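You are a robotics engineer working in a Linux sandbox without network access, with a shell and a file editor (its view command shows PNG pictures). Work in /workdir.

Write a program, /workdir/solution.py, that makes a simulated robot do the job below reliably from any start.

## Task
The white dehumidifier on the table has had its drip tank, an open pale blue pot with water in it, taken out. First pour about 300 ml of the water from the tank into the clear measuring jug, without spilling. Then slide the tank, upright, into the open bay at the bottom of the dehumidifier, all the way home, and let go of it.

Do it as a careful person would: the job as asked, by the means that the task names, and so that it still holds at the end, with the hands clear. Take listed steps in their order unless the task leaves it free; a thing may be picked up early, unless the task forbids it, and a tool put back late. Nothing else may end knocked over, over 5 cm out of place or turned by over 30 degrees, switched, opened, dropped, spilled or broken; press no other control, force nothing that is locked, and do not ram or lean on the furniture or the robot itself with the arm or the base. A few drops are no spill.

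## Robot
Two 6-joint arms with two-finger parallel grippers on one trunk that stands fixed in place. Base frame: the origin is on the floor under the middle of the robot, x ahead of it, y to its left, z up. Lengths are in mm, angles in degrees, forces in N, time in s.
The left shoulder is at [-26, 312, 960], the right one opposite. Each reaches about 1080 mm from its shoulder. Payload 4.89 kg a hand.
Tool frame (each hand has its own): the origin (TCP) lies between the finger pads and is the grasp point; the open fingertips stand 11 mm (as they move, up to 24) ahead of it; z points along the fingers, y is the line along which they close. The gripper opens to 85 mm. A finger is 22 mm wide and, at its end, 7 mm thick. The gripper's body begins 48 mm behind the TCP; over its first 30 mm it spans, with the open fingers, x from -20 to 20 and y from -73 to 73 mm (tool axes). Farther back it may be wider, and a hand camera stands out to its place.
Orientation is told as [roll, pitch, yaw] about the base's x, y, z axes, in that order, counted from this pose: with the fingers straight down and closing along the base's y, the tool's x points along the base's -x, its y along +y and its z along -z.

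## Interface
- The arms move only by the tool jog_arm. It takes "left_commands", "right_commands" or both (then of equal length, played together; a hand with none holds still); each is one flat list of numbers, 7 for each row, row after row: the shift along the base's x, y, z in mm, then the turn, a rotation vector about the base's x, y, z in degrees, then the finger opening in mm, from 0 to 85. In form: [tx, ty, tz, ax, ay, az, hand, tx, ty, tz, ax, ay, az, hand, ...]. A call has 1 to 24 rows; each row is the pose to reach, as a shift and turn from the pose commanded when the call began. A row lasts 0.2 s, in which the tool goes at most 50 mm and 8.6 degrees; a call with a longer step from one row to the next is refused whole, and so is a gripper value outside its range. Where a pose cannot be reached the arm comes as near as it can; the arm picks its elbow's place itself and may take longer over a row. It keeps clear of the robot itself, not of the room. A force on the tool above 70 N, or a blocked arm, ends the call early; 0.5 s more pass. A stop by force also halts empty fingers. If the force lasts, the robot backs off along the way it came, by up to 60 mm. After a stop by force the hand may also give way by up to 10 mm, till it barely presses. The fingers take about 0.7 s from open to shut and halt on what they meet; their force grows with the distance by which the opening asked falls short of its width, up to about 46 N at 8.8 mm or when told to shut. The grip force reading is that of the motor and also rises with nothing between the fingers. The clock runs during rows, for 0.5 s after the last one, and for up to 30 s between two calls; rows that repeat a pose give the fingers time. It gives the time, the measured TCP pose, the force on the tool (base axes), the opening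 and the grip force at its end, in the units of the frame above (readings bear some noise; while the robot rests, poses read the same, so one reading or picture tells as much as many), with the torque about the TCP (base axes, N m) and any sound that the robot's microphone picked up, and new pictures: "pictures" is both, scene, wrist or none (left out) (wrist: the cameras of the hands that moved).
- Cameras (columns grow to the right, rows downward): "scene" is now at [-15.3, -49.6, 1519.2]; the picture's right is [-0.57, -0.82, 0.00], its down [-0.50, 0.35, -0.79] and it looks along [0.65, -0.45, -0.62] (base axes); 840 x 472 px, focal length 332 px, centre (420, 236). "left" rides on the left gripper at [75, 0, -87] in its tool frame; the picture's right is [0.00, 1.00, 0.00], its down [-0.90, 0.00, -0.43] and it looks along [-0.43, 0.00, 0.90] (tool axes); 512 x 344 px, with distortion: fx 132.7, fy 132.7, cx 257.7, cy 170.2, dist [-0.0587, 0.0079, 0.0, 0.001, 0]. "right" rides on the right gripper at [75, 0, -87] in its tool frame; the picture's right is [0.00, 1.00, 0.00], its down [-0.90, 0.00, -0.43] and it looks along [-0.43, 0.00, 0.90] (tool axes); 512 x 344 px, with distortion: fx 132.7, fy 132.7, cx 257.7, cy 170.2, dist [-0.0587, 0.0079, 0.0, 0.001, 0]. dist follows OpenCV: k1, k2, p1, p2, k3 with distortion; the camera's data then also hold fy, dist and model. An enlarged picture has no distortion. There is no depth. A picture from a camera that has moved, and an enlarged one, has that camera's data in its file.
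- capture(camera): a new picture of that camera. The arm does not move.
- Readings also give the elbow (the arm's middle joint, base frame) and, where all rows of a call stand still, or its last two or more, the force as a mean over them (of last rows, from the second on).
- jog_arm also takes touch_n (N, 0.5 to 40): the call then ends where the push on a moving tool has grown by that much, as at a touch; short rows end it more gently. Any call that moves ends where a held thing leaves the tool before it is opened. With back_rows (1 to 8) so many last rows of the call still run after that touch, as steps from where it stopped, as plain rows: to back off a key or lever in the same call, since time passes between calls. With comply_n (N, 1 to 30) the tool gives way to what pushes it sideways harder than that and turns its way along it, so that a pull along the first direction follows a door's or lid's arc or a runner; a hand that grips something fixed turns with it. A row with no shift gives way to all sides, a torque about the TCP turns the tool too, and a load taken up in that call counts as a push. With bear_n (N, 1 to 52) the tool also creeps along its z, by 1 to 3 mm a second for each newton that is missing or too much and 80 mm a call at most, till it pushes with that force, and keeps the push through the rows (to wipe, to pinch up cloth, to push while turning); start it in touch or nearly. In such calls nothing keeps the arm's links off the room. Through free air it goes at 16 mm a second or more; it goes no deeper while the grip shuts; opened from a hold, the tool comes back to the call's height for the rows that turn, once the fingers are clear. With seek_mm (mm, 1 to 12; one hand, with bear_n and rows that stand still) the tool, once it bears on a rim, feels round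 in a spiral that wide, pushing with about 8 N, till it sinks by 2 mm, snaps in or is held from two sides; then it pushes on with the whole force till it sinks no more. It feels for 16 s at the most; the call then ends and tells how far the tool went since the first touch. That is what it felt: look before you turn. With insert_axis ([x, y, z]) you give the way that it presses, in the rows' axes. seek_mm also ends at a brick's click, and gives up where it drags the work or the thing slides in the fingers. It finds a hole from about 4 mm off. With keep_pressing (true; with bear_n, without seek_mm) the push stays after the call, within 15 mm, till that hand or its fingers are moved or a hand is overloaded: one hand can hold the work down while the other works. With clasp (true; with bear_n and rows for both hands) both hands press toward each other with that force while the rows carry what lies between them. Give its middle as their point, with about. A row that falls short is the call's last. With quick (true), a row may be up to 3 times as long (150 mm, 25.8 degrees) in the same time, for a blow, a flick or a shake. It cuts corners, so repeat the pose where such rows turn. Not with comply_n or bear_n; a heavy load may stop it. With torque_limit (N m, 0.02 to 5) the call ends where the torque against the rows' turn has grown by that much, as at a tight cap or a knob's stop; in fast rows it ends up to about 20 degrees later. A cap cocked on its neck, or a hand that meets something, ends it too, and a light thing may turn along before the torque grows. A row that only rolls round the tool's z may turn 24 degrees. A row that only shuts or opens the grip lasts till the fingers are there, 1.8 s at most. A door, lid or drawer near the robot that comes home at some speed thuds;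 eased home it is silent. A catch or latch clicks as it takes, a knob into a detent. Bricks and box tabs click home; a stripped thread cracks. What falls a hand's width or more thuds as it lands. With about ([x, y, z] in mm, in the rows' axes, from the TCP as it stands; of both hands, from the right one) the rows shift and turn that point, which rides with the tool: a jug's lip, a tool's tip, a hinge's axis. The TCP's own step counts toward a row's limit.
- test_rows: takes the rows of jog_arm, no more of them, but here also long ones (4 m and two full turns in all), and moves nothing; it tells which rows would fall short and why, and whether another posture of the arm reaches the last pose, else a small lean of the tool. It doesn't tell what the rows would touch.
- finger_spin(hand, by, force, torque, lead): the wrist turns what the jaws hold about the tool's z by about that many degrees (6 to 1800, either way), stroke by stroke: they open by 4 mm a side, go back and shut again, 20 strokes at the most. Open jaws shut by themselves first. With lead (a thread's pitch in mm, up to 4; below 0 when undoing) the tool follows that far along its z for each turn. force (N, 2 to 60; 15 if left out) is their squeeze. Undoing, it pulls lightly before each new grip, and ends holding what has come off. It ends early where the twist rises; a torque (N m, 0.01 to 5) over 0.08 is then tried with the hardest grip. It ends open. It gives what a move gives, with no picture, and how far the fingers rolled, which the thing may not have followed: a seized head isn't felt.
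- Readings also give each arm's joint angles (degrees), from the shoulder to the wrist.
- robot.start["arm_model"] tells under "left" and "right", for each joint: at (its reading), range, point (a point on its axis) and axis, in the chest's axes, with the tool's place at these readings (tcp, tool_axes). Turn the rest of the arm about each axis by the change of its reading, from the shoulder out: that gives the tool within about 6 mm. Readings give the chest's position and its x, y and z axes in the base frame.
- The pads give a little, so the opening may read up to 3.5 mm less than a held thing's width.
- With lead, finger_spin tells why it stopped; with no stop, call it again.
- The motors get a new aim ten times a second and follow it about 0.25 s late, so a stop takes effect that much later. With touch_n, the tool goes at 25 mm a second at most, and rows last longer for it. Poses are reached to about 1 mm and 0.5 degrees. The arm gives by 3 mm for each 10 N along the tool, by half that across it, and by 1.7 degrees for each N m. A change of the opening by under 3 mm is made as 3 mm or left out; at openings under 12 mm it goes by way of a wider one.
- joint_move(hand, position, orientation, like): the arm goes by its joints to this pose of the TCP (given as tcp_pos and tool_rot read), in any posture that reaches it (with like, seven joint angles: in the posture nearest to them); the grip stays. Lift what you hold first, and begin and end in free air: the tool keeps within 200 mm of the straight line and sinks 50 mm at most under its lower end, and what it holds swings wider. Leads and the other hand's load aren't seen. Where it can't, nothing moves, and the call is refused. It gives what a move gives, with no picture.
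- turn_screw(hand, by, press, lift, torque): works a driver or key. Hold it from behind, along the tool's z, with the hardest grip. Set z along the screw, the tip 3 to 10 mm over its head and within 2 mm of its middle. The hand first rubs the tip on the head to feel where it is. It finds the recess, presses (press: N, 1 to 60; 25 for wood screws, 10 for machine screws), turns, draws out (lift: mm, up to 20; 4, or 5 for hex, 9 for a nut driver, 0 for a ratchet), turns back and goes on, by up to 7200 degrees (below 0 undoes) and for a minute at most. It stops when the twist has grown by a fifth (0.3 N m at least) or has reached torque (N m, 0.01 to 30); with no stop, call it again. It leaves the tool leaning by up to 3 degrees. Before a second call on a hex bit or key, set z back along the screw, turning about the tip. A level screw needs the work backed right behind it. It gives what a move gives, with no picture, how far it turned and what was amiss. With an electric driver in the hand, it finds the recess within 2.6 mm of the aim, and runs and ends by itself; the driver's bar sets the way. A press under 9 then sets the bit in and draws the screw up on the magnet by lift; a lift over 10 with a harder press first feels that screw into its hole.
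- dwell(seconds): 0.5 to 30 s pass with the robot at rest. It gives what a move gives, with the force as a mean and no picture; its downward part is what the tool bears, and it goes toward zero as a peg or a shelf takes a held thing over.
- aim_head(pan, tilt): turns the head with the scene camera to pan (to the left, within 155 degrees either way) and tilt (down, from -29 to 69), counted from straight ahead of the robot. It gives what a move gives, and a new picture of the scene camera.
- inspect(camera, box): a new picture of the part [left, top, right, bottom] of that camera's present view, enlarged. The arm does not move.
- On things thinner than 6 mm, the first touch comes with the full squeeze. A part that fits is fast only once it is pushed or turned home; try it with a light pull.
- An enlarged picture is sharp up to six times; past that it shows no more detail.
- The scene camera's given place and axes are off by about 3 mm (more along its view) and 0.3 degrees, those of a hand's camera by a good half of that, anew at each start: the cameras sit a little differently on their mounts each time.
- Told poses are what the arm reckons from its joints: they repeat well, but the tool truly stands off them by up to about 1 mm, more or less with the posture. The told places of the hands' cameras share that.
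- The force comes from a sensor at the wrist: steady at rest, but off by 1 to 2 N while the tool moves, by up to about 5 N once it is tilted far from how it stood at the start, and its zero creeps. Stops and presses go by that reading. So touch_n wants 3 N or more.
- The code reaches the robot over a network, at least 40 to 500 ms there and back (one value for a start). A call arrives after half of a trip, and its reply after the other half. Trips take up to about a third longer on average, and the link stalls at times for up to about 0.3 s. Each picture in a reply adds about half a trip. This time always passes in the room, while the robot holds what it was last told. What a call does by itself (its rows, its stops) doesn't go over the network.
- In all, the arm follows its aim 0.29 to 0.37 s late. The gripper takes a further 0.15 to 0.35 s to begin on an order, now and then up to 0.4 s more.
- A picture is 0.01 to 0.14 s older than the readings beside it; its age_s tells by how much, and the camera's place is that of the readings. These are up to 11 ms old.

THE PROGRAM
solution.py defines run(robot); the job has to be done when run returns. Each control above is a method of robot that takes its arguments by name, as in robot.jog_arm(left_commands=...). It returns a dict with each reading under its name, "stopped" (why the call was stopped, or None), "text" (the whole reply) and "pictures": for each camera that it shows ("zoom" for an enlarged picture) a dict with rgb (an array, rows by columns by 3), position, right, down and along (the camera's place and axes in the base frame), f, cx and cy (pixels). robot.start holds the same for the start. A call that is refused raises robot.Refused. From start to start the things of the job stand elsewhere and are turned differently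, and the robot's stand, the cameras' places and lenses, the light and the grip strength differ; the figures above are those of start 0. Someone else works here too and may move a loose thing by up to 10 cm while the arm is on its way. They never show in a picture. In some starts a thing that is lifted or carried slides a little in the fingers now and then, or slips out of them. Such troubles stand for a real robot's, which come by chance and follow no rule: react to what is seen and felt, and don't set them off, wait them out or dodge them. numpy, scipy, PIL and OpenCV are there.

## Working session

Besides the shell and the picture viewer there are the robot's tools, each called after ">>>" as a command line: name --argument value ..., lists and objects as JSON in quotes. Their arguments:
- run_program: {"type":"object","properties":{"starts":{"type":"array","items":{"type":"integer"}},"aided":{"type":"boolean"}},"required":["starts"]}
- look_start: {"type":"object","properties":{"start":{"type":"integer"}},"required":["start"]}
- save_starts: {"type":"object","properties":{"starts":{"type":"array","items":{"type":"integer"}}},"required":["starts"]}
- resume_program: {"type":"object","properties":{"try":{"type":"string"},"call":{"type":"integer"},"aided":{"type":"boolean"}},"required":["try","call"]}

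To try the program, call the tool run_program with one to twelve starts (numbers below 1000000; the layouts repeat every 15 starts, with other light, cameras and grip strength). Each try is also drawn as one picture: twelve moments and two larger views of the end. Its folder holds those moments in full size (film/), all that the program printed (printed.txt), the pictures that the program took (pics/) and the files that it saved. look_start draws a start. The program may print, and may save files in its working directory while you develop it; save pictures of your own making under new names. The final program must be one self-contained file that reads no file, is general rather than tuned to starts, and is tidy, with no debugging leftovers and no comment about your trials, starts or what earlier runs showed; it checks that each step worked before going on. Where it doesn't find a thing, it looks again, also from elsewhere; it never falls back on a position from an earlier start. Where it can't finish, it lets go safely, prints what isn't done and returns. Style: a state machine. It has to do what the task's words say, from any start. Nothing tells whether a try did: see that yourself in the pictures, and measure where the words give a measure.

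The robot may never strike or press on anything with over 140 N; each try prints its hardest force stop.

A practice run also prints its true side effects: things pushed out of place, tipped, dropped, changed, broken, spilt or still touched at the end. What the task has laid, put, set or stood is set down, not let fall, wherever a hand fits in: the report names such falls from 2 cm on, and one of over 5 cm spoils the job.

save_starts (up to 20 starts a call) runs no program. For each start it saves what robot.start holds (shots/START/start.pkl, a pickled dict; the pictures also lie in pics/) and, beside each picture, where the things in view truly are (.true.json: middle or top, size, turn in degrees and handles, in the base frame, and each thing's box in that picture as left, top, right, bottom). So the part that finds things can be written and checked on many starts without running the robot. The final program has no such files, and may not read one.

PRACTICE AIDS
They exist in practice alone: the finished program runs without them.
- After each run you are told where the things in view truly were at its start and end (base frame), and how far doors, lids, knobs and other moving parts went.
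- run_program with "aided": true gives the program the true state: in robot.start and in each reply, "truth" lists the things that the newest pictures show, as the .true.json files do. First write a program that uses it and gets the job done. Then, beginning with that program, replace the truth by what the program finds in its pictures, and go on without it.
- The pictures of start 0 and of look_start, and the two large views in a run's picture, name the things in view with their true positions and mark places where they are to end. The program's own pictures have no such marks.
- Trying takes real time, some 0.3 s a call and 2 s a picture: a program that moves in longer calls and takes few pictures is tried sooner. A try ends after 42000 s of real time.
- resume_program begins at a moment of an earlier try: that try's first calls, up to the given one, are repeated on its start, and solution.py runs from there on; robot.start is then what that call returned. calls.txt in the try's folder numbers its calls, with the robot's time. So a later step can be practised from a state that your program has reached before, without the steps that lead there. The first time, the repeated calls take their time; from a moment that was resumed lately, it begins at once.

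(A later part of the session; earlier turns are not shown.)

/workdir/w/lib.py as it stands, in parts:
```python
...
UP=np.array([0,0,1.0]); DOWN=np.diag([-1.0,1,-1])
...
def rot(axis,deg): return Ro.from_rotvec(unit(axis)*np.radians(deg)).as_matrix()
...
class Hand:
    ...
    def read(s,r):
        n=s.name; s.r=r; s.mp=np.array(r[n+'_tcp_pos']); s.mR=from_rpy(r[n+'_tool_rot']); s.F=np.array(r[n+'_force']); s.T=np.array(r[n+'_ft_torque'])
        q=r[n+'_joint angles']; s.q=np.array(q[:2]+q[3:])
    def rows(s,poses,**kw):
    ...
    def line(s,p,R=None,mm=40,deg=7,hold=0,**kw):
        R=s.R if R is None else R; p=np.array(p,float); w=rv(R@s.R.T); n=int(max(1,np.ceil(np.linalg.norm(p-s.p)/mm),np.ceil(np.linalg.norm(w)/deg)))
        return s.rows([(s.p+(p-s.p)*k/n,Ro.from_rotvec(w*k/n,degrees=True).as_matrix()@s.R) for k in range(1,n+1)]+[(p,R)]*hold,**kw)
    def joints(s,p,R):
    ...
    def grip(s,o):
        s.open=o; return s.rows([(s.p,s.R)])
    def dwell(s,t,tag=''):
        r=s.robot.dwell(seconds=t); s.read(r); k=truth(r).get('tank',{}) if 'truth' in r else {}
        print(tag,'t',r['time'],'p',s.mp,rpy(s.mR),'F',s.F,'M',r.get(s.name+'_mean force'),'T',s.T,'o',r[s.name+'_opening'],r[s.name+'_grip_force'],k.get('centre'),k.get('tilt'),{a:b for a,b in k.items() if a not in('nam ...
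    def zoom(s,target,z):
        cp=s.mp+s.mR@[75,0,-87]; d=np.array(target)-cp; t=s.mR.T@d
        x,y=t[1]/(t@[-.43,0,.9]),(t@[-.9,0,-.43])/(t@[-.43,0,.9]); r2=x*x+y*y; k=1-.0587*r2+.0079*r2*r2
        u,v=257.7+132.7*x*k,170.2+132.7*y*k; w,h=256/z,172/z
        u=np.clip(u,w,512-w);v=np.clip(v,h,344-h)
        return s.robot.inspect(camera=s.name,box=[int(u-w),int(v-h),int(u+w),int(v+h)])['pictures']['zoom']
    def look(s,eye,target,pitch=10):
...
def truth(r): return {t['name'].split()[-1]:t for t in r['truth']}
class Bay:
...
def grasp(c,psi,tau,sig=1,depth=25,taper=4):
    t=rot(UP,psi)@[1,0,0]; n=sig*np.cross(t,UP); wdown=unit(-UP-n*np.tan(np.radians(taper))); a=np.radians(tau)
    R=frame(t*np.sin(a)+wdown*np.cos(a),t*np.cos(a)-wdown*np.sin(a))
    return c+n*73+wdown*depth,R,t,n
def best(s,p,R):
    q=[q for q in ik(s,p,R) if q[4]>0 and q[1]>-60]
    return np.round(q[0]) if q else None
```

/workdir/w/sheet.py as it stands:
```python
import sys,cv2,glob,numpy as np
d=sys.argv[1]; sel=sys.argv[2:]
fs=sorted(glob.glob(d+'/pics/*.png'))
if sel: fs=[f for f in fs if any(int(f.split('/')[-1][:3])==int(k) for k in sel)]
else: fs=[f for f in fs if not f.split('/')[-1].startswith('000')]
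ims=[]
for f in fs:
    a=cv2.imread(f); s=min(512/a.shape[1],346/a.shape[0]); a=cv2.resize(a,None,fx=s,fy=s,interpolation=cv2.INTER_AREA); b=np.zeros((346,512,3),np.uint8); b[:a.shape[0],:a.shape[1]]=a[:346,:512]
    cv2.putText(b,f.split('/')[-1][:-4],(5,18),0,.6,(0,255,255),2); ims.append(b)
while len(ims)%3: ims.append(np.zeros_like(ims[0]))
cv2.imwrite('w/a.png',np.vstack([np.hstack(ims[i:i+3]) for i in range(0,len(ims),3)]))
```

>>> run_program --starts '[11]' --aided true

```text
start 11: the program ran to its end; ended at 326 s after 111 calls; force stops 0; side effects: none; picture: runs/011_start11/film.png
truly, at the start (base frame, mm): dehumidifier tank middle [884.0, 510.0, 960.0], turned 14.0 degrees; measuring jug middle [721.0, 170.0, 952.0], turned 111.0 degrees; dehumidifier bay top [850.0, 865.0, 910.0], turned 0.0 degrees
truly, at the end (base frame, mm): dehumidifier tank middle [897.0, 516.0, 960.0], turned 3.0 degrees; measuring jug middle [721.0, 170.0, 952.0], turned 111.0 degrees; dehumidifier bay top [850.0, 865.0, 910.0], turned 0.0 degrees; lint roller middle [940.0, 360.0, 906.0], turned 0.0 degrees; detergent bottle cap middle [1160.0, 270.0, 1068.0], turned -90.0 degrees; detergent bottle middle [1160.0, 270.0, 977.0], turned -90.0 degrees; dehumidifier dial middle [940.0, 769.0, 1245.0], turned to 0.0 degrees (shut 0.0, open 120.0); dehumidifier fan middle [780.0, 775.0, 1270.0], turned to -0.0 degrees (shut 0.0, open 360.0); stain spray trigger middle [1283.0, 270.0, 1105.0], turned to -0.0 degrees (shut 0.0, open 20.0); laundry scale middle [1250.0, 670.0, 889.0], turned -90.0 degrees; stain spray middle [1320.0, 270.0, 1015.0], turned 0.0 degrees
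truly, parts that move: dehumidifier dial turns from 0 (shut) to 120 (open) degrees: 0 at the start, 0 to 0 on the way, 0 at the end; dehumidifier fan turns from 0 (shut) to 360 (open) degrees: -0 at the start, -0 to -0 on the way, -0 at the end; stain spray trigger turns from 0 (shut) to 20 (open) degrees: -0 at the start, -0 to -0 on the way, -0 at the end; laundry scale tare button slides from 0 (shut) to 2 (open) mm: -0 at the start, -0 to -0 on the way, -0 at the end
5 48.5 [890.0, 510.0, 961.0] 0 {}
lift t 237.7 p [ 941.9  463.6 1063.8] [  -5.4   45.3 -139.1] F [-0.7 -1.  -7.9] M [-0.64, -1.15, -8.33] T [-0.25 -0.49 -0.06] o 9.5 48.9 [890.0, 511.0, 1000.0] 1 {}
lift t 245.7 p [ 702.9  384.1 1115.3] [  -5.    45.  -138.9] F [-0.9 -1.1 -7.9] M [-0.91, -0.94, -8.02] T [-0.22 -0.5  -0.06] o 9.5 48.6 [651.0, 432.0, 1051.0] 1 {}
[   3.   12.  100.  144.  124. -143.] [  -8.   20.   69.   85.   90. -146.]
tilt lam 90 t 253.0 p [ 693.8  375.2 1120.5] [  -1.9   -2.7 -137.1] F [ 0.4 -0.1 -6.8] M [0.47, 0.21, -6.37] T [-0.06 -0.49  0.01] o 8.0 48.4 [612.0, 394.0, 1073.0] 44 {}
tilt t 261.9 p [ 693.8  375.2 1120.5] [  -1.9   -2.7 -137.1] F [ 0.1  0.1 -6.5] M [0.46, 0.24, -6.39] T [-0.07 -0.52  0.01] o 8.0 48.8 [612.0, 394.0, 1073.0] 44 {}
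back t 269.5 p [ 701.9  384.1 1114.6] [  -4.6   44.9 -138.8] F [-0.8 -1.1 -8.3] M [-0.72, -1.18, -8.08] T [-0.24 -0.49 -0.05] o 8.0 48.4 [656.0, 438.0, 1050.0] 4 {}
back t 272.4 p [ 701.9  384.1 1114.6] [  -4.6   44.9 -138.8] F [-0.8 -0.9 -8.3] M [-0.75, -1.17, -8.07] T [-0.26 -0.48 -0.06] o 8.0 48.8 [656.0, 438.0, 1050.0] 4 {}
back t 277.2 p [ 701.9  384.1 1114.6] [  -4.6   44.9 -138.8] F [-0.8 -1.3 -8. ] M [-0.75, -1.2, -8.05] T [-0.25 -0.48 -0.04] o 8.0 48.2 [656.0, 438.0, 1050.0] 4 {}
[   3.   12.  100.  144.  124. -143.] [ -16.    4.   95.  124.   73. -136.]
tilt lam 45 t 284.3 p [ 702.4  389.7 1158.2] [  29.2    7.7 -122. ] F [ 0.6  0.4 -7.1] M [0.45, 0.43, -6.9] T [ 0.06 -0.28 -0.07] o 7.6 48.6 [656.0, 379.0, 1075.0] 44 {}
tilt t 293.2 p [ 702.5  389.7 1158.2] [  29.2    7.7 -122. ] F [ 0.5  0.7 -6.9] M [0.46, 0.45, -6.92] T [ 0.02 -0.27 -0.09] o 7.6 48.6 [656.0, 379.0, 1075.0] 44 {}
back t 300.9 p [ 701.9  383.1 1115.4] [  -3.7   44.5 -137.8] F [-1.  -1.1 -7.9] M [-1.07, -1.22, -8.03] T [-0.27 -0.49 -0.05] o 8.0 48.0 [655.0, 436.0, 1050.0] 4 {}
back t 303.8 p [ 701.9  383.1 1115.4] [  -3.7   44.5 -137.8] F [-1.3 -1.2 -7.8] M [-1.08, -1.22, -8.06] T [-0.27 -0.52 -0.08] o 8.0 48.2 [655.0, 436.0, 1050.0] 4 {}
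back t 308.7 p [ 701.9  383.1 1115.4] [  -3.7   44.5 -137.8] F [-1.1 -1.3 -8.1] M [-1.08, -1.23, -8.03] T [-0.24 -0.52 -0.05] o 8.0 49.0 [655.0, 436.0, 1050.0] 4 {}
free t 323.3 p [ 941.3  463.1 1102.1] [  -5.    45.5 -138.5] F [-0.8 -1.  -1.9] M [-0.96, -1.2, -2.01] T [ 0.07 -0.2  -0.06] o 40.3 0.0 [897.0, 516.0, 960.0] 0 {}
free t 326.1 p [ 941.3  463.1 1102.1] [  -5.    45.5 -138.5] F [-0.9 -1.4 -2. ] M [-0.94, -1.2, -2.05] T [ 0.11 -0.22 -0.05] o 40.3 0.0 [897.0, 516.0, 960.0] 0 {}
```

```bash
cd /workdir; d=$(ls -d runs/* | tail -1); sed 's/ p \[[^]]*\]//; s/ F \[[^]]*\]//' $d/printed.txt | cut -c1-200
```

```text
joints [  -7.24   51.92   27.22   92.93  105.15 -144.79] [  -7.2   52.    27.    92.7  105.3 -144.8] [-0.19 -0.01  0.33]
TAU 20 above t 9.5 [  -3.9   19.9 -136.3] M [-0.65, -0.29, -0.85] T [-0.02 -0.09 -0.03] o 39.9 0.0 [884.0, 510.0, 960.0] 0 {}
down t 13.0 [  -4.4   20.  -136.5] M [-0.42, -0.76, -0.59] T [ 0.06 -0.06 -0.01] o 39.9 0.2 [884.0, 510.0, 960.0] 0 {}
shut t 16.8 [  -3.4   19.8 -136.2] M [-1.38, -1.93, -0.64] T [-0.46 -0.42 -0.05] o 6.1 48.1 [886.0, 510.0, 960.0] 0 {}
lift t 22.2 [  -4.2   20.1 -136.4] M [-0.48, -0.71, -7.26] T [-0.23 -0.39 -0.02] o 6.1 48.7 [886.0, 512.0, 1001.0] 1 {}
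lift t 30.4 [  -3.7   19.8 -136.2] M [-0.43, -0.75, -7.07] T [-0.25 -0.4  -0.03] o 6.1 48.6 [647.0, 432.0, 1052.0] 1 {}
[  -3.   13.   86.  113.  105. -140.] [ -12.   31.   53.   58.   78. -152.]
tilt lam 90 t 37.9 [  -2.4  -28.4 -136.1] M [0.84, 1.23, -5.19] T [-0.15 -0.46  0.05] o 6.1 48.6 [605.0, 390.0, 1075.0] 48 {}
tilt t 46.8 [  -2.4  -28.4 -136.1] M [0.83, 1.28, -5.18] T [-0.17 -0.51  0.08] o 6.1 47.9 [605.0, 390.0, 1075.0] 48 {}
back t 54.9 [  -3.1   19.5 -136.3] M [-0.5, -0.51, -6.72] T [-0.32 -0.32 -0.01] o 6.1 48.2 [647.0, 433.0, 1051.0] 1 {}
back t 57.8 [  -3.1   19.5 -136.3] M [-0.46, -0.5, -6.71] T [-0.29 -0.37 -0.02] o 6.1 47.9 [647.0, 433.0, 1051.0] 1 {}
back t 62.6 [  -3.1   19.5 -136.3] M [-0.44, -0.47, -6.75] T [-0.29 -0.39 -0.02] o 6.1 48.2 [647.0, 433.0, 1051.0] 1 {}
[  -3.   13.   86.  113.  105. -140.] [ -21.   12.   82.   94.   57. -151.]
tilt lam 45 t 70.0 [  29.9  -14.8 -134.3] M [1.63, 0.39, -6.18] T [ 0.12 -0.1  -0.12] o 6.1 48.6 [647.0, 374.0, 1076.0] 46 {}
tilt t 78.9 [  29.9  -14.8 -134.3] M [1.64, 0.4, -6.24] T [ 0.09 -0.12 -0.12] o 6.1 48.0 [647.0, 374.0, 1076.0] 46 {}
back t 86.6 [  -3.    19.4 -136.6] M [-0.36, -0.38, -7.49] T [-0.29 -0.41 -0.02] o 6.1 47.9 [648.0, 432.0, 1051.0] 1 {}
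back t 89.5 [  -3.    19.4 -136.6] M [-0.37, -0.38, -7.51] T [-0.28 -0.36 -0.01] o 6.1 48.0 [648.0, 432.0, 1050.0] 1 {}
back t 94.3 [  -3.    19.4 -136.6] M [-0.36, -0.39, -7.49] T [-0.32 -0.39 -0.02] o 6.1 48.2 [648.0, 432.0, 1050.0] 1 {}
free t 108.0 [  -4.    19.7 -136.5] M [-0.24, -0.4, -1.33] T [ 0.04 -0.1  -0.04] o 39.9 0.0 [889.0, 514.0, 960.0] 0 {}
free t 110.9 [  -4.    19.7 -136.5] M [-0.25, -0.38, -1.33] T [ 0.05 -0.06 -0.02] o 39.9 0.1 [889.0, 514.0, 960.0] 0 {}
joints [  -5.53   46.11   42.74  112.55  112.49 -146.45] [  -5.5   46.3   42.4  112.3  112.9 -146.2] [0.37 0.83 0.05]
TAU 32 above t 117.0 [  -4.4   32.1 -137.5] M [-0.78, -1.06, -1.37] T [ 0.05 -0.14 -0.03] o 39.9 0.1 [889.0, 514.0, 960.0] 0 {}
down t 120.7 [  -5.1   31.6 -137.9] M [-0.8, -0.92, -1.33] T [ 0.05 -0.16 -0.05] o 39.9 0.1 [889.0, 514.0, 960.0] 0 {}
shut t 124.6 [  -4.    31.4 -137.3] M [-0.3, -1.7, -1.48] T [-0.39 -0.45 -0.04] o 8.0 48.9 [889.0, 513.0, 962.0] 1 {}
lift t 130.2 [  -4.9   31.8 -137.7] M [-0.56, -0.96, -7.65] T [-0.22 -0.43 -0.01] o 8.0 48.9 [889.0, 514.0, 1002.0] 2 {}
lift t 138.4 [  -4.5   31.5 -137.6] M [-0.57, -0.98, -7.73] T [-0.24 -0.48 -0.06] o 8.0 48.9 [649.0, 434.0, 1052.0] 2 {}
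[   0.   12.   93.  126.  114. -141.] [ -11.   26.   60.   70.   83. -149.]
tilt lam 90 t 145.7 [  -2.   -16.4 -136.6] M [0.97, 0.84, -5.61] T [-0.11 -0.39  0.02] o 8.0 48.7 [608.0, 392.0, 1078.0] 48 {}
tilt t 154.5 [  -2.   -16.4 -136.6] M [0.96, 0.85, -5.6] T [-0.18 -0.42  0.03] o 8.0 48.7 [608.0, 392.0, 1078.0] 48 {}
back t 162.2 [  -4.    31.2 -137.6] M [-0.48, -0.66, -7.63] T [-0.26 -0.43 -0.03] o 8.0 48.7 [648.0, 434.0, 1051.0] 1 {}
back t 165.1 [  -4.    31.2 -137.6] M [-0.48, -0.67, -7.67] T [-0.26 -0.43 -0.04] o 8.0 48.6 [648.0, 434.0, 1051.0] 1 {}
back t 170.0 [  -4.    31.2 -137.6] M [-0.5, -0.67, -7.67] T [-0.25 -0.43 -0.03] o 7.6 48.4 [648.0, 434.0, 1051.0] 1 {}
[   0.   12.   93.  126.  114. -141.] [ -19.    8.   88.  109.   63. -144.]
tilt lam 45 t 177.4 [  29.3   -4.1 -128.4] M [0.93, 0.38, -6.52] T [ 0.05 -0.23 -0.09] o 8.0 49.1 [649.0, 376.0, 1077.0] 46 {}
tilt t 186.3 [  29.3   -4.1 -128.4] M [0.88, 0.38, -6.49] T [ 0.08 -0.23 -0.08] o 8.0 48.7 [649.0, 376.0, 1077.0] 46 {}
back t 194.0 [  -4.1   31.  -137.4] M [-0.84, -0.47, -7.38] T [-0.33 -0.48 -0.09] o 7.6 48.8 [650.0, 434.0, 1052.0] 2 {}
back t 196.9 [  -4.1   31.  -137.4] M [-0.88, -0.33, -7.39] T [-0.28 -0.48 -0.07] o 7.6 48.7 [650.0, 434.0, 1052.0] 2 {}
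back t 201.8 [  -4.1   31.  -137.4] M [-0.84, -0.34, -7.4] T [-0.34 -0.47 -0.09] o 7.6 48.3 [650.0, 434.0, 1052.0] 2 {}
free t 215.7 [  -4.3   32.1 -137. ] M [-0.64, -0.91, -1.84] T [ 0.09 -0.17 -0.05] o 40.3 0.1 [891.0, 514.0, 960.0] 0 {}
free t 218.5 [  -4.3   32.1 -137. ] M [-0.63, -0.91, -1.83] T [ 0.08 -0.16 -0.04] o 40.3 0.1 [891.0, 514.0, 960.0] 0 {}
joints [  -3.57   43.42   54.15  132.76  120.32 -150.05] [  -3.6   43.4   54.1  132.5  120.2 -149.9] [-0.43 -0.27 -0.34]
TAU 45 above t 224.6 [  -6.3   44.7 -139.4] M [-1.01, -1.02, -1.95] T [ 0.09 -0.2  -0.05] o 40.3 0.1 [891.0, 514.0, 960.0] 0 {}
down t 228.3 [  -5.5   45.1 -138.8] M [-0.62, -1.28, -1.64] T [ 0.03 -0.14 -0.04] o 40.3 0.1 [891.0, 514.0, 960.0] 0 {}
shut t 232.1 [  -4.4   45.1 -138.4] M [-0.82, -1.05, 0.53] T [-0.29 -0.44 -0.08] o 9.5 48.5 [890.0, 510.0, 961.0] 0 {}
lift t 237.7 [  -5.4   45.3 -139.1] M [-0.64, -1.15, -8.33] T [-0.25 -0.49 -0.06] o 9.5 48.9 [890.0, 511.0, 1000.0] 1 {}
lift t 245.7 [  -5.    45.  -138.9] M [-0.91, -0.94, -8.02] T [-0.22 -0.5  -0.06] o 9.5 48.6 [651.0, 432.0, 1051.0] 1 {}
[   3.   12.  100.  144.  124. -143.] [  -8.   20.   69.   85.   90. -146.]
tilt lam 90 t 253.0 [  -1.9   -2.7 -137.1] M [0.47, 0.21, -6.37] T [-0.06 -0.49  0.01] o 8.0 48.4 [612.0, 394.0, 1073.0] 44 {}
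tilt t 261.9 [  -1.9   -2.7 -137.1] M [0.46, 0.24, -6.39] T [-0.07 -0.52  0.01] o 8.0 48.8 [612.0, 394.0, 1073.0] 44 {}
back t 269.5 [  -4.6   44.9 -138.8] M [-0.72, -1.18, -8.08] T [-0.24 -0.49 -0.05] o 8.0 48.4 [656.0, 438.0, 1050.0] 4 {}
back t 272.4 [  -4.6   44.9 -138.8] M [-0.75, -1.17, -8.07] T [-0.26 -0.48 -0.06] o 8.0 48.8 [656.0, 438.0, 1050.0] 4 {}
back t 277.2 [  -4.6   44.9 -138.8] M [-0.75, -1.2, -8.05] T [-0.25 -0.48 -0.04] o 8.0 48.2 [656.0, 438.0, 1050.0] 4 {}
[   3.   12.  100.  144.  124. -143.] [ -16.    4.   95.  124.   73. -136.]
tilt lam 45 t 284.3 [  29.2    7.7 -122. ] M [0.45, 0.43, -6.9] T [ 0.06 -0.28 -0.07] o 7.6 48.6 [656.0, 379.0, 1075.0] 44 {}
tilt t 293.2 [  29.2    7.7 -122. ] M [0.46, 0.45, -6.92] T [ 0.02 -0.27 -0.09] o 7.6 48.6 [656.0, 379.0, 1075.0] 44 {}
back t 300.9 [  -3.7   44.5 -137.8] M [-1.07, -1.22, -8.03] T [-0.27 -0.49 -0.05] o 8.0 48.0 [655.0, 436.0, 1050.0] 4 {}
back t 303.8 [  -3.7   44.5 -137.8] M [-1.08, -1.22, -8.06] T [-0.27 -0.52 -0.08] o 8.0 48.2 [655.0, 436.0, 1050.0] 4 {}
back t 308.7 [  -3.7   44.5 -137.8] M [-1.08, -1.23, -8.03] T [-0.24 -0.52 -0.05] o 8.0 49.0 [655.0, 436.0, 1050.0] 4 {}
free t 323.3 [  -5.    45.5 -138.5] M [-0.96, -1.2, -2.01] T [ 0.07 -0.2  -0.06] o 40.3 0.0 [897.0, 516.0, 960.0] 0 {}
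free t 326.1 [  -5.    45.5 -138.5] M [-0.94, -1.2, -2.05] T [ 0.11 -0.22 -0.05] o 40.3 0.0 [897.0, 516.0, 960.0] 0 {}
```

```bash
cd /workdir; cat >> w/lib.py <<'E'
def pour_pose(j,az,th,Rj=60):
    d=rot(UP,az)@[1,0,0]; Q=j-Rj*d; K=rot(UP,az)@rot([0,1,0],th); w=np.radians(th+4); a=d*np.sin(w)+UP*np.cos(w); m=d*np.cos(w)-UP*np.sin(w)
    L=Q+np.interp(th,[0,50],[60,48])*a-np.interp(th,[0,50],[40,15])*m
    return L-75*K[:,0],K
E
cat > w/t.py <<'E'
exec(open('w/lib.py').read())
c=np.array([884,510,1040.]); j=np.array([721,170,1025.])
for psi in (45,-30):
  p,R,t,n=grasp(c,psi,20,1,27); print(psi,best(-1,p,R),best(-1,p+[0,0,80],R))
  for lam in (60,):
    l=-n*np.cos(np.radians(lam))+t*np.sin(np.radians(lam)); K0=np.stack([l,np.cross(UP,l),UP],1)
    G=R.T@(c-p); GR=R.T@K0
    def tool(cen,K): Rt=K@GR.T; return cen-Rt@G,Rt
    if psi==45:
      for az in range(-180,180,30): print(lam,az,[best(-1,*tool(*pour_pose(j,az,th))) for th in (0,50,80)])
E
python3 w/t.py
```

```text
45 [  -7.   50.   42.  106.  105. -145.] [  -7.   52.   27.   93.  105. -145.]
60 -180 [None, array([  7.,  29.,  67., 126., 100., -23.]), array([  9.,  19.,  98., 177., 104., -25.])]
60 -150 [None, array([  8.,  26.,  70., 117., 114.,   5.]), array([ 17.,  21.,  94., 161., 135.,   1.])]
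60 -120 [array([-11.,  41.,  44.,  67.,  80.,  17.]), array([  9.,  23.,  70.,  98., 121.,  40.]), array([ 21.,  23.,  79., 105., 151.,  55.])]
60 -90 [array([-16.,  18.,  81.,  86.,  73.,  42.]), array([ 10.,  24.,  64.,  74., 119.,  76.]), array([ 22.,  39.,  45.,  42., 139., 106.])]
60 -60 [array([-14.,  -1., 105., 103.,  70.,  75.]), array([ 12.,  27.,  56.,  57., 108., 108.]), None]
60 -30 [array([  0., -10., 117., 121.,  75., 121.]), array([ 12.,  31.,  49.,  49.,  93., 135.]), None]
60 0 [array([ 21.,  -2., 111., 130.,  90., 170.]), array([ 12.,  34.,  46.,  50.,  77., 161.]), None]
60 30 [array([  32.,   16.,   90.,  121.,  104., -151.]), array([  12.,   34.,   46.,   61.,   65., -170.]), None]
60 60 [array([  33.,   36.,   58.,  100.,  110., -119.]), array([  11.,   34.,   51.,   81.,   59., -138.]), array([   0.,   44.,   37.,   47.,   36., -163.])]
60 90 [None, array([   9.,   34.,   56.,  102.,   61., -105.]), array([  -3.,   29.,   73.,  110.,   29., -114.])]
60 120 [None, array([  8.,  33.,  59., 118.,  71., -75.]), array([ -3.,  25.,  88., 158.,  44., -68.])]
60 150 [None, array([  7.,  32.,  63., 126.,  85., -49.]), array([  1.,  21.,  96., 176.,  72., -44.])]
-30 [-15.  32.  74. 123.  79. 136.] [-15.  30.  65. 112.  79. 136.]
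```

```bash
cd /workdir; cat > w/e5.py <<'E'
def run(robot):
    T=truth(robot.start); B=Bay(T['bay']); 
    h=Hand(robot,'left'); c=np.array(T['tank']['centre']); c[2]=1040
    j=np.array(T['jug']['centre']); j[2]=1025
    g=Hand(robot,'right'); g.look(np.array([380,-150,1130.]),j-[0,0,80]); g.zoom(j-[0,0,70],4)
    p,R,t,n=grasp(c,-30,20,1,27)
    h.joints(j+[0,0,250]-R@[75,0,-87],R); robot.capture(camera='left'); h.zoom(j-[0,0,30],2.5)
    h.joints(c+[0,0,250]-R@[75,0,-87],R); h.zoom(c-[0,0,30],2.5)
    h.open=40; h.line(p+[0,0,70],R); h.dwell(2,'above'); robot.capture(camera='left'); h.line(p,R,mm=20); h.grip(0); h.dwell(1,'shut')
    K0=np.eye(3); G=h.mR.T@(c-h.mp); GR=h.mR.T@K0
    def tool(cen,K): Rt=K@GR.T; return cen-Rt@G,Rt
    h.line(*tool(c+[0,0,70],K0),mm=15); h.dwell(2,'lift')
    az=-120
    h.line(*tool(*pour_pose(j,az,0)),mm=15,deg=4); h.dwell(2,'near'); robot.capture(camera='left')
    pose=lambda th:tool(*pour_pose(j,az,th))
    h.rows([pose(th) for th in range(2,55,2)]); h.dwell(2,'54'); robot.capture(camera='left'); th=54
    for th2 in range(57,79,3):
        h.rows([pose(x) for x in np.arange(th+1,th2+.1,1)],pictures='both'); th=th2
        for k in range(4): h.dwell(.5,str(th))
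        g.zoom(j-[0,0,40],3)
    h.rows([pose(x) for x in np.linspace(th,54,12)]); h.dwell(2,'54'); robot.capture(camera='left')
    h.rows([pose(x) for x in np.linspace(54,0,20)]); h.dwell(2,'0'); robot.capture(camera='left'); h.zoom(j-[0,0,70],2.5)
    g.zoom(j-[0,0,70],4); robot.inspect(camera='scene',box=[500,210,620,310])
    for k in range(25):
        p0,R0=h.p,h.R; r=h.rows([(p0+[0,0,6],R0)]+[(p0,R0)]*8); print('bob',r['time'],r['left_mean force'],h.mp)
E
cat w/lib.py w/e5.py > solution.py
```

```text
(no output)
```

>>> run_program --starts '[11]' --aided true

```text
start 11: the program ran to its end; ended at 206 s after 105 calls; force stops 0; side effects: dehum tank is still touched; picture: runs/012_start11/film.png
truly, at the start (base frame, mm): dehumidifier tank middle [884.0, 510.0, 960.0], turned 14.0 degrees; measuring jug middle [721.0, 170.0, 952.0], turned 111.0 degrees; dehumidifier bay top [850.0, 865.0, 910.0], turned 0.0 degrees
truly, at the end (base frame, mm): dehumidifier tank middle [804.0, 316.0, 1008.0], turned -109.0 degrees; measuring jug middle [721.0, 170.0, 952.0], turned 111.0 degrees; dehumidifier bay top [850.0, 865.0, 910.0], turned 0.0 degrees; lint roller middle [940.0, 360.0, 906.0], turned 0.0 degrees; detergent bottle cap middle [1160.0, 270.0, 1068.0], turned -90.0 degrees; detergent bottle middle [1160.0, 270.0, 977.0], turned -90.0 degrees; dehumidifier fan middle [780.0, 775.0, 1270.0], turned to -0.0 degrees (shut 0.0, open 360.0)
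truly, parts that move: dehumidifier dial turns from 0 (shut) to 120 (open) degrees: 0 at the start, 0 to 0 on the way, 0 at the end; laundry scale tare button slides from 0 (shut) to 2 (open) mm: -0 at the start, -0 to -0 on the way, -0 at the end; dehumidifier fan turns from 0 (shut) to 360 (open) degrees: -0 at the start, -0 to -0 on the way, -0 at the end
6.18] T [ 0.09  0.1  -0.17] o 6.5 48.4 [775.0, 267.0, 1099.0] 74 {}
75 t 108.6 p [ 702.8  262.6 1149. ] [ 40.3 -44.3  17.7] F [-1.3 -1.4 -6.4] M [-1.3, -1.49, -6.07] T [ 0.1   0.1  -0.15] o 6.5 48.9 [775.0, 267.0, 1099.0] 74 {}
78 t 112.5 p [ 698.8  257.2 1148.8] [ 42.9 -46.3  15.9] F [-1.5 -2.  -6. ] M [-1.57, -1.77, -5.67] T [ 0.15  0.05 -0.16] o 6.5 47.9 [773.0, 263.0, 1101.0] 77 {}
78 t 114.1 p [ 698.8  257.2 1148.8] [ 42.9 -46.3  15.9] F [-1.4 -1.8 -5.8] M [-1.53, -1.77, -5.54] T [ 0.12  0.06 -0.15] o 6.1 48.3 [773.0, 263.0, 1101.0] 77 {}
78 t 115.5 p [ 698.8  257.1 1148.9] [ 42.9 -46.3  15.9] F [-1.4 -1.8 -5.4] M [-1.54, -1.77, -5.47] T [ 0.08  0.07 -0.16] o 6.1 48.5 [773.0, 263.0, 1101.0] 77 {}
78 t 116.8 p [ 698.8  257.1 1148.9] [ 42.9 -46.3  15.9] F [-1.3 -1.7 -5.1] M [-1.57, -1.78, -5.39] T [ 0.06  0.08 -0.15] o 6.1 47.6 [773.0, 263.0, 1101.0] 77 {}
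54 t 123.6 p [ 724.3  300.1 1136.9] [ 24.6 -27.3  26.9] F [-1.3 -1.4 -4.9] M [-1.33, -1.26, -4.54] T [ 0.16  0.02 -0.12] o 6.1 48.1 [786.0, 286.0, 1076.0] 53 {}
0 t 132.2 p [ 770.2  379.5 1059.9] [-3.  19.8 29.1] F [ 0.9  0.8 -3.1] M [0.93, 0.79, -2.73] T [0.15 0.23 0.02] o 6.1 47.6 [803.0, 316.0, 1008.0] 1 {}
bob 137.3 [0.95, 1.03, -2.33] [ 770.1  379.5 1059.6]
bob 140.1 [0.51, 0.73, -2.57] [ 770.3  379.9 1059.9]
bob 142.9 [0.76, 0.77, -2.39] [ 770.2  379.9 1060.1]
bob 145.8 [0.76, 0.68, -2.44] [ 770.2  379.4 1059.7]
bob 148.6 [0.82, 1.03, -2.36] [ 770.1  379.5 1060.1]
bob 151.4 [1.1, 0.74, -2.55] [ 770.5  379.9 1059.8]
bob 154.2 [0.93, 0.76, -2.4] [ 770.4  379.9 1059.9]
bob 157.2 [0.9, 0.77, -2.49] [ 770.1  379.9 1059.7]
bob 160.0 [1.12, 0.63, -2.43] [ 770.2  379.4 1060.1]
bob 162.8 [0.74, 0.91, -2.63] [ 770.1  379.4 1059.6]
bob 165.7 [0.77, 0.82, -2.79] [ 771.   379.8 1060. ]
bob 168.5 [0.64, 0.67, -2.7] [ 770.8  379.8 1059.5]
bob 171.3 [0.45, 0.93, -2.16] [ 770.7  379.9 1060. ]
bob 174.1 [1.16, 0.75, -2.39] [ 770.5  379.9 1059.9]
bob 176.9 [0.6, 0.73, -2.54] [ 770.6  379.4 1059.8]
bob 179.7 [0.67, 0.95, -2.62] [ 770.5  379.5 1059.9]
bob 182.6 [0.94, 0.9, -2.68] [ 770.1  379.6 1059.9]
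bob 185.4 [0.58, 0.85, -2.56] [ 770.   379.6 1060.1]
bob 188.3 [0.98, 1.15, -2.19] [ 770.1  379.7 1059.9]
bob 191.1 [1.06, 0.69, -2.66] [ 770.   379.8 1059.8]
bob 194.0 [0.73, 1.07, -2.35] [ 770.7  379.3 1059.8]
bob 196.8 [0.7, 0.44, -2.46] [ 770.5  379.3 1059.7]
bob 199.7 [0.6, 1.13, -2.32] [ 770.3  379.3 1059.3]
bob 202.5 [0.64, 0.83, -2.7] [ 770.2  379.3 1060.1]
bob 205.3 [0.85, 0.87, -2.45] [ 770.9  380.  1059.8]
```

```bash
cd /workdir; d=$(ls -d runs/* | tail -1); sed 's/ p \[[^]]*\] \[[^]]*\]//; s/ F \[[^]]*\]//; s/ o .*\]//' $d/printed.txt | cut -c1-120 | head -45; python3 w/sheet.py $d
```

```text
joints [  2.44 -13.49 134.75 171.86  48.54  20.31] [  2.3 -13.6 134.7 171.5  48.1  20.1] [-0.53 -0.07  0.76]
joints [  6.3   11.17  81.22 112.29  85.56 156.37] [  6.2  11.1  81.3 112.3  85.4 156.4] [-0.18  0.15  0.24]
joints [-22.07  33.14  47.02  95.78  76.73 129.05] [-22.   33.2  46.8  95.6  76.9 128.9] [-0.38  0.45  0.24]
above t 18.4 M [0.38, -0.08, -0.34] T [-0.01  0.07 -0.01] 0 {}
shut t 24.6 M [-0.69, -0.47, 0.27] T [-0.5   0.44 -0.01] 0 {}
lift t 29.6 M [0.59, -0.22, -6.66] T [-0.38  0.32 -0.02] 2 {}
near t 40.8 M [0.78, 0.52, -5.53] T [0.43 0.3  0.01] 1 {}
54 t 51.7 M [-0.87, -1.08, -7.66] T [ 0.1   0.3  -0.09] 53 {}
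57 t 55.6 M [-1.14, -1.04, -7.6] T [ 0.08  0.26 -0.11] 56 {}
57 t 57.0 M [-1.11, -1.05, -7.61] T [ 0.05  0.3  -0.1 ] 56 {}
57 t 58.4 M [-1.1, -1.0, -7.61] T [ 0.07  0.29 -0.09] 56 {}
57 t 59.8 M [-1.09, -1.0, -7.64] T [ 0.1   0.33 -0.06] 56 {}
60 t 63.7 M [-1.02, -0.79, -7.83] T [ 0.03  0.29 -0.13] 59 {}
60 t 65.2 M [-1.04, -0.76, -7.86] T [ 0.04  0.29 -0.12] 59 {}
60 t 66.5 M [-1.01, -0.78, -7.86] T [ 0.09  0.27 -0.12] 59 {}
60 t 68.0 M [-1.05, -0.8, -7.82] T [ 0.06  0.3  -0.11] 59 {}
63 t 71.8 M [-1.08, -1.19, -8.25] T [ 0.09  0.3  -0.12] 62 {}
63 t 73.2 M [-1.09, -1.2, -8.27] T [ 0.18  0.28 -0.11] 62 {}
63 t 74.7 M [-1.07, -1.18, -8.23] T [ 0.09  0.31 -0.1 ] 62 {}
63 t 76.1 M [-1.08, -1.15, -8.26] T [ 0.1   0.29 -0.12] 62 {}
66 t 80.0 M [-1.1, -1.66, -7.99] T [ 0.14  0.27 -0.12] 65 {}
66 t 81.4 M [-1.1, -1.7, -8.0] T [ 0.14  0.29 -0.11] 65 {}
66 t 82.7 M [-1.07, -1.69, -7.96] T [ 0.12  0.32 -0.08] 65 {}
66 t 84.1 M [-1.06, -1.71, -7.98] T [ 0.14  0.27 -0.12] 65 {}
69 t 88.0 M [-1.29, -1.35, -7.87] T [ 0.1   0.24 -0.16] 68 {}
69 t 89.5 M [-1.26, -1.31, -7.76] T [ 0.03  0.27 -0.15] 68 {}
69 t 90.8 M [-1.24, -1.35, -7.67] T [ 0.08  0.23 -0.16] 68 {}
69 t 92.3 M [-1.27, -1.35, -7.6] T [ 0.07  0.24 -0.15] 68 {}
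72 t 96.3 M [-1.11, -1.01, -7.49] T [ 0.11  0.18 -0.16] 71 {}
72 t 97.7 M [-1.08, -0.98, -7.31] T [ 0.08  0.21 -0.15] 71 {}
72 t 99.1 M [-1.07, -0.98, -7.27] T [ 0.09  0.21 -0.12] 71 {}
72 t 100.4 M [-1.09, -0.98, -7.19] T [ 0.06  0.2  -0.16] 71 {}
75 t 104.3 M [-1.3, -1.5, -6.41] T [ 0.12  0.12 -0.14] 74 {}
75 t 105.7 M [-1.3, -1.54, -6.25] T [ 0.07  0.13 -0.13] 74 {}
75 t 107.1 M [-1.3, -1.54, -6.18] T [ 0.09  0.1  -0.17] 74 {}
75 t 108.6 M [-1.3, -1.49, -6.07] T [ 0.1   0.1  -0.15] 74 {}
78 t 112.5 M [-1.57, -1.77, -5.67] T [ 0.15  0.05 -0.16] 77 {}
78 t 114.1 M [-1.53, -1.77, -5.54] T [ 0.12  0.06 -0.15] 77 {}
78 t 115.5 M [-1.54, -1.77, -5.47] T [ 0.08  0.07 -0.16] 77 {}
78 t 116.8 M [-1.57, -1.78, -5.39] T [ 0.06  0.08 -0.15] 77 {}
54 t 123.6 M [-1.33, -1.26, -4.54] T [ 0.16  0.02 -0.12] 53 {}
0 t 132.2 M [0.93, 0.79, -2.73] T [0.15 0.23 0.02] 1 {}
bob 137.3 [0.95, 1.03, -2.33] [ 770.1  379.5 1059.6]
bob 140.1 [0.51, 0.73, -2.57] [ 770.3  379.9 1059.9]
bob 142.9 [0.76, 0.77, -2.39] [ 770.2  379.9 1060.1]
```

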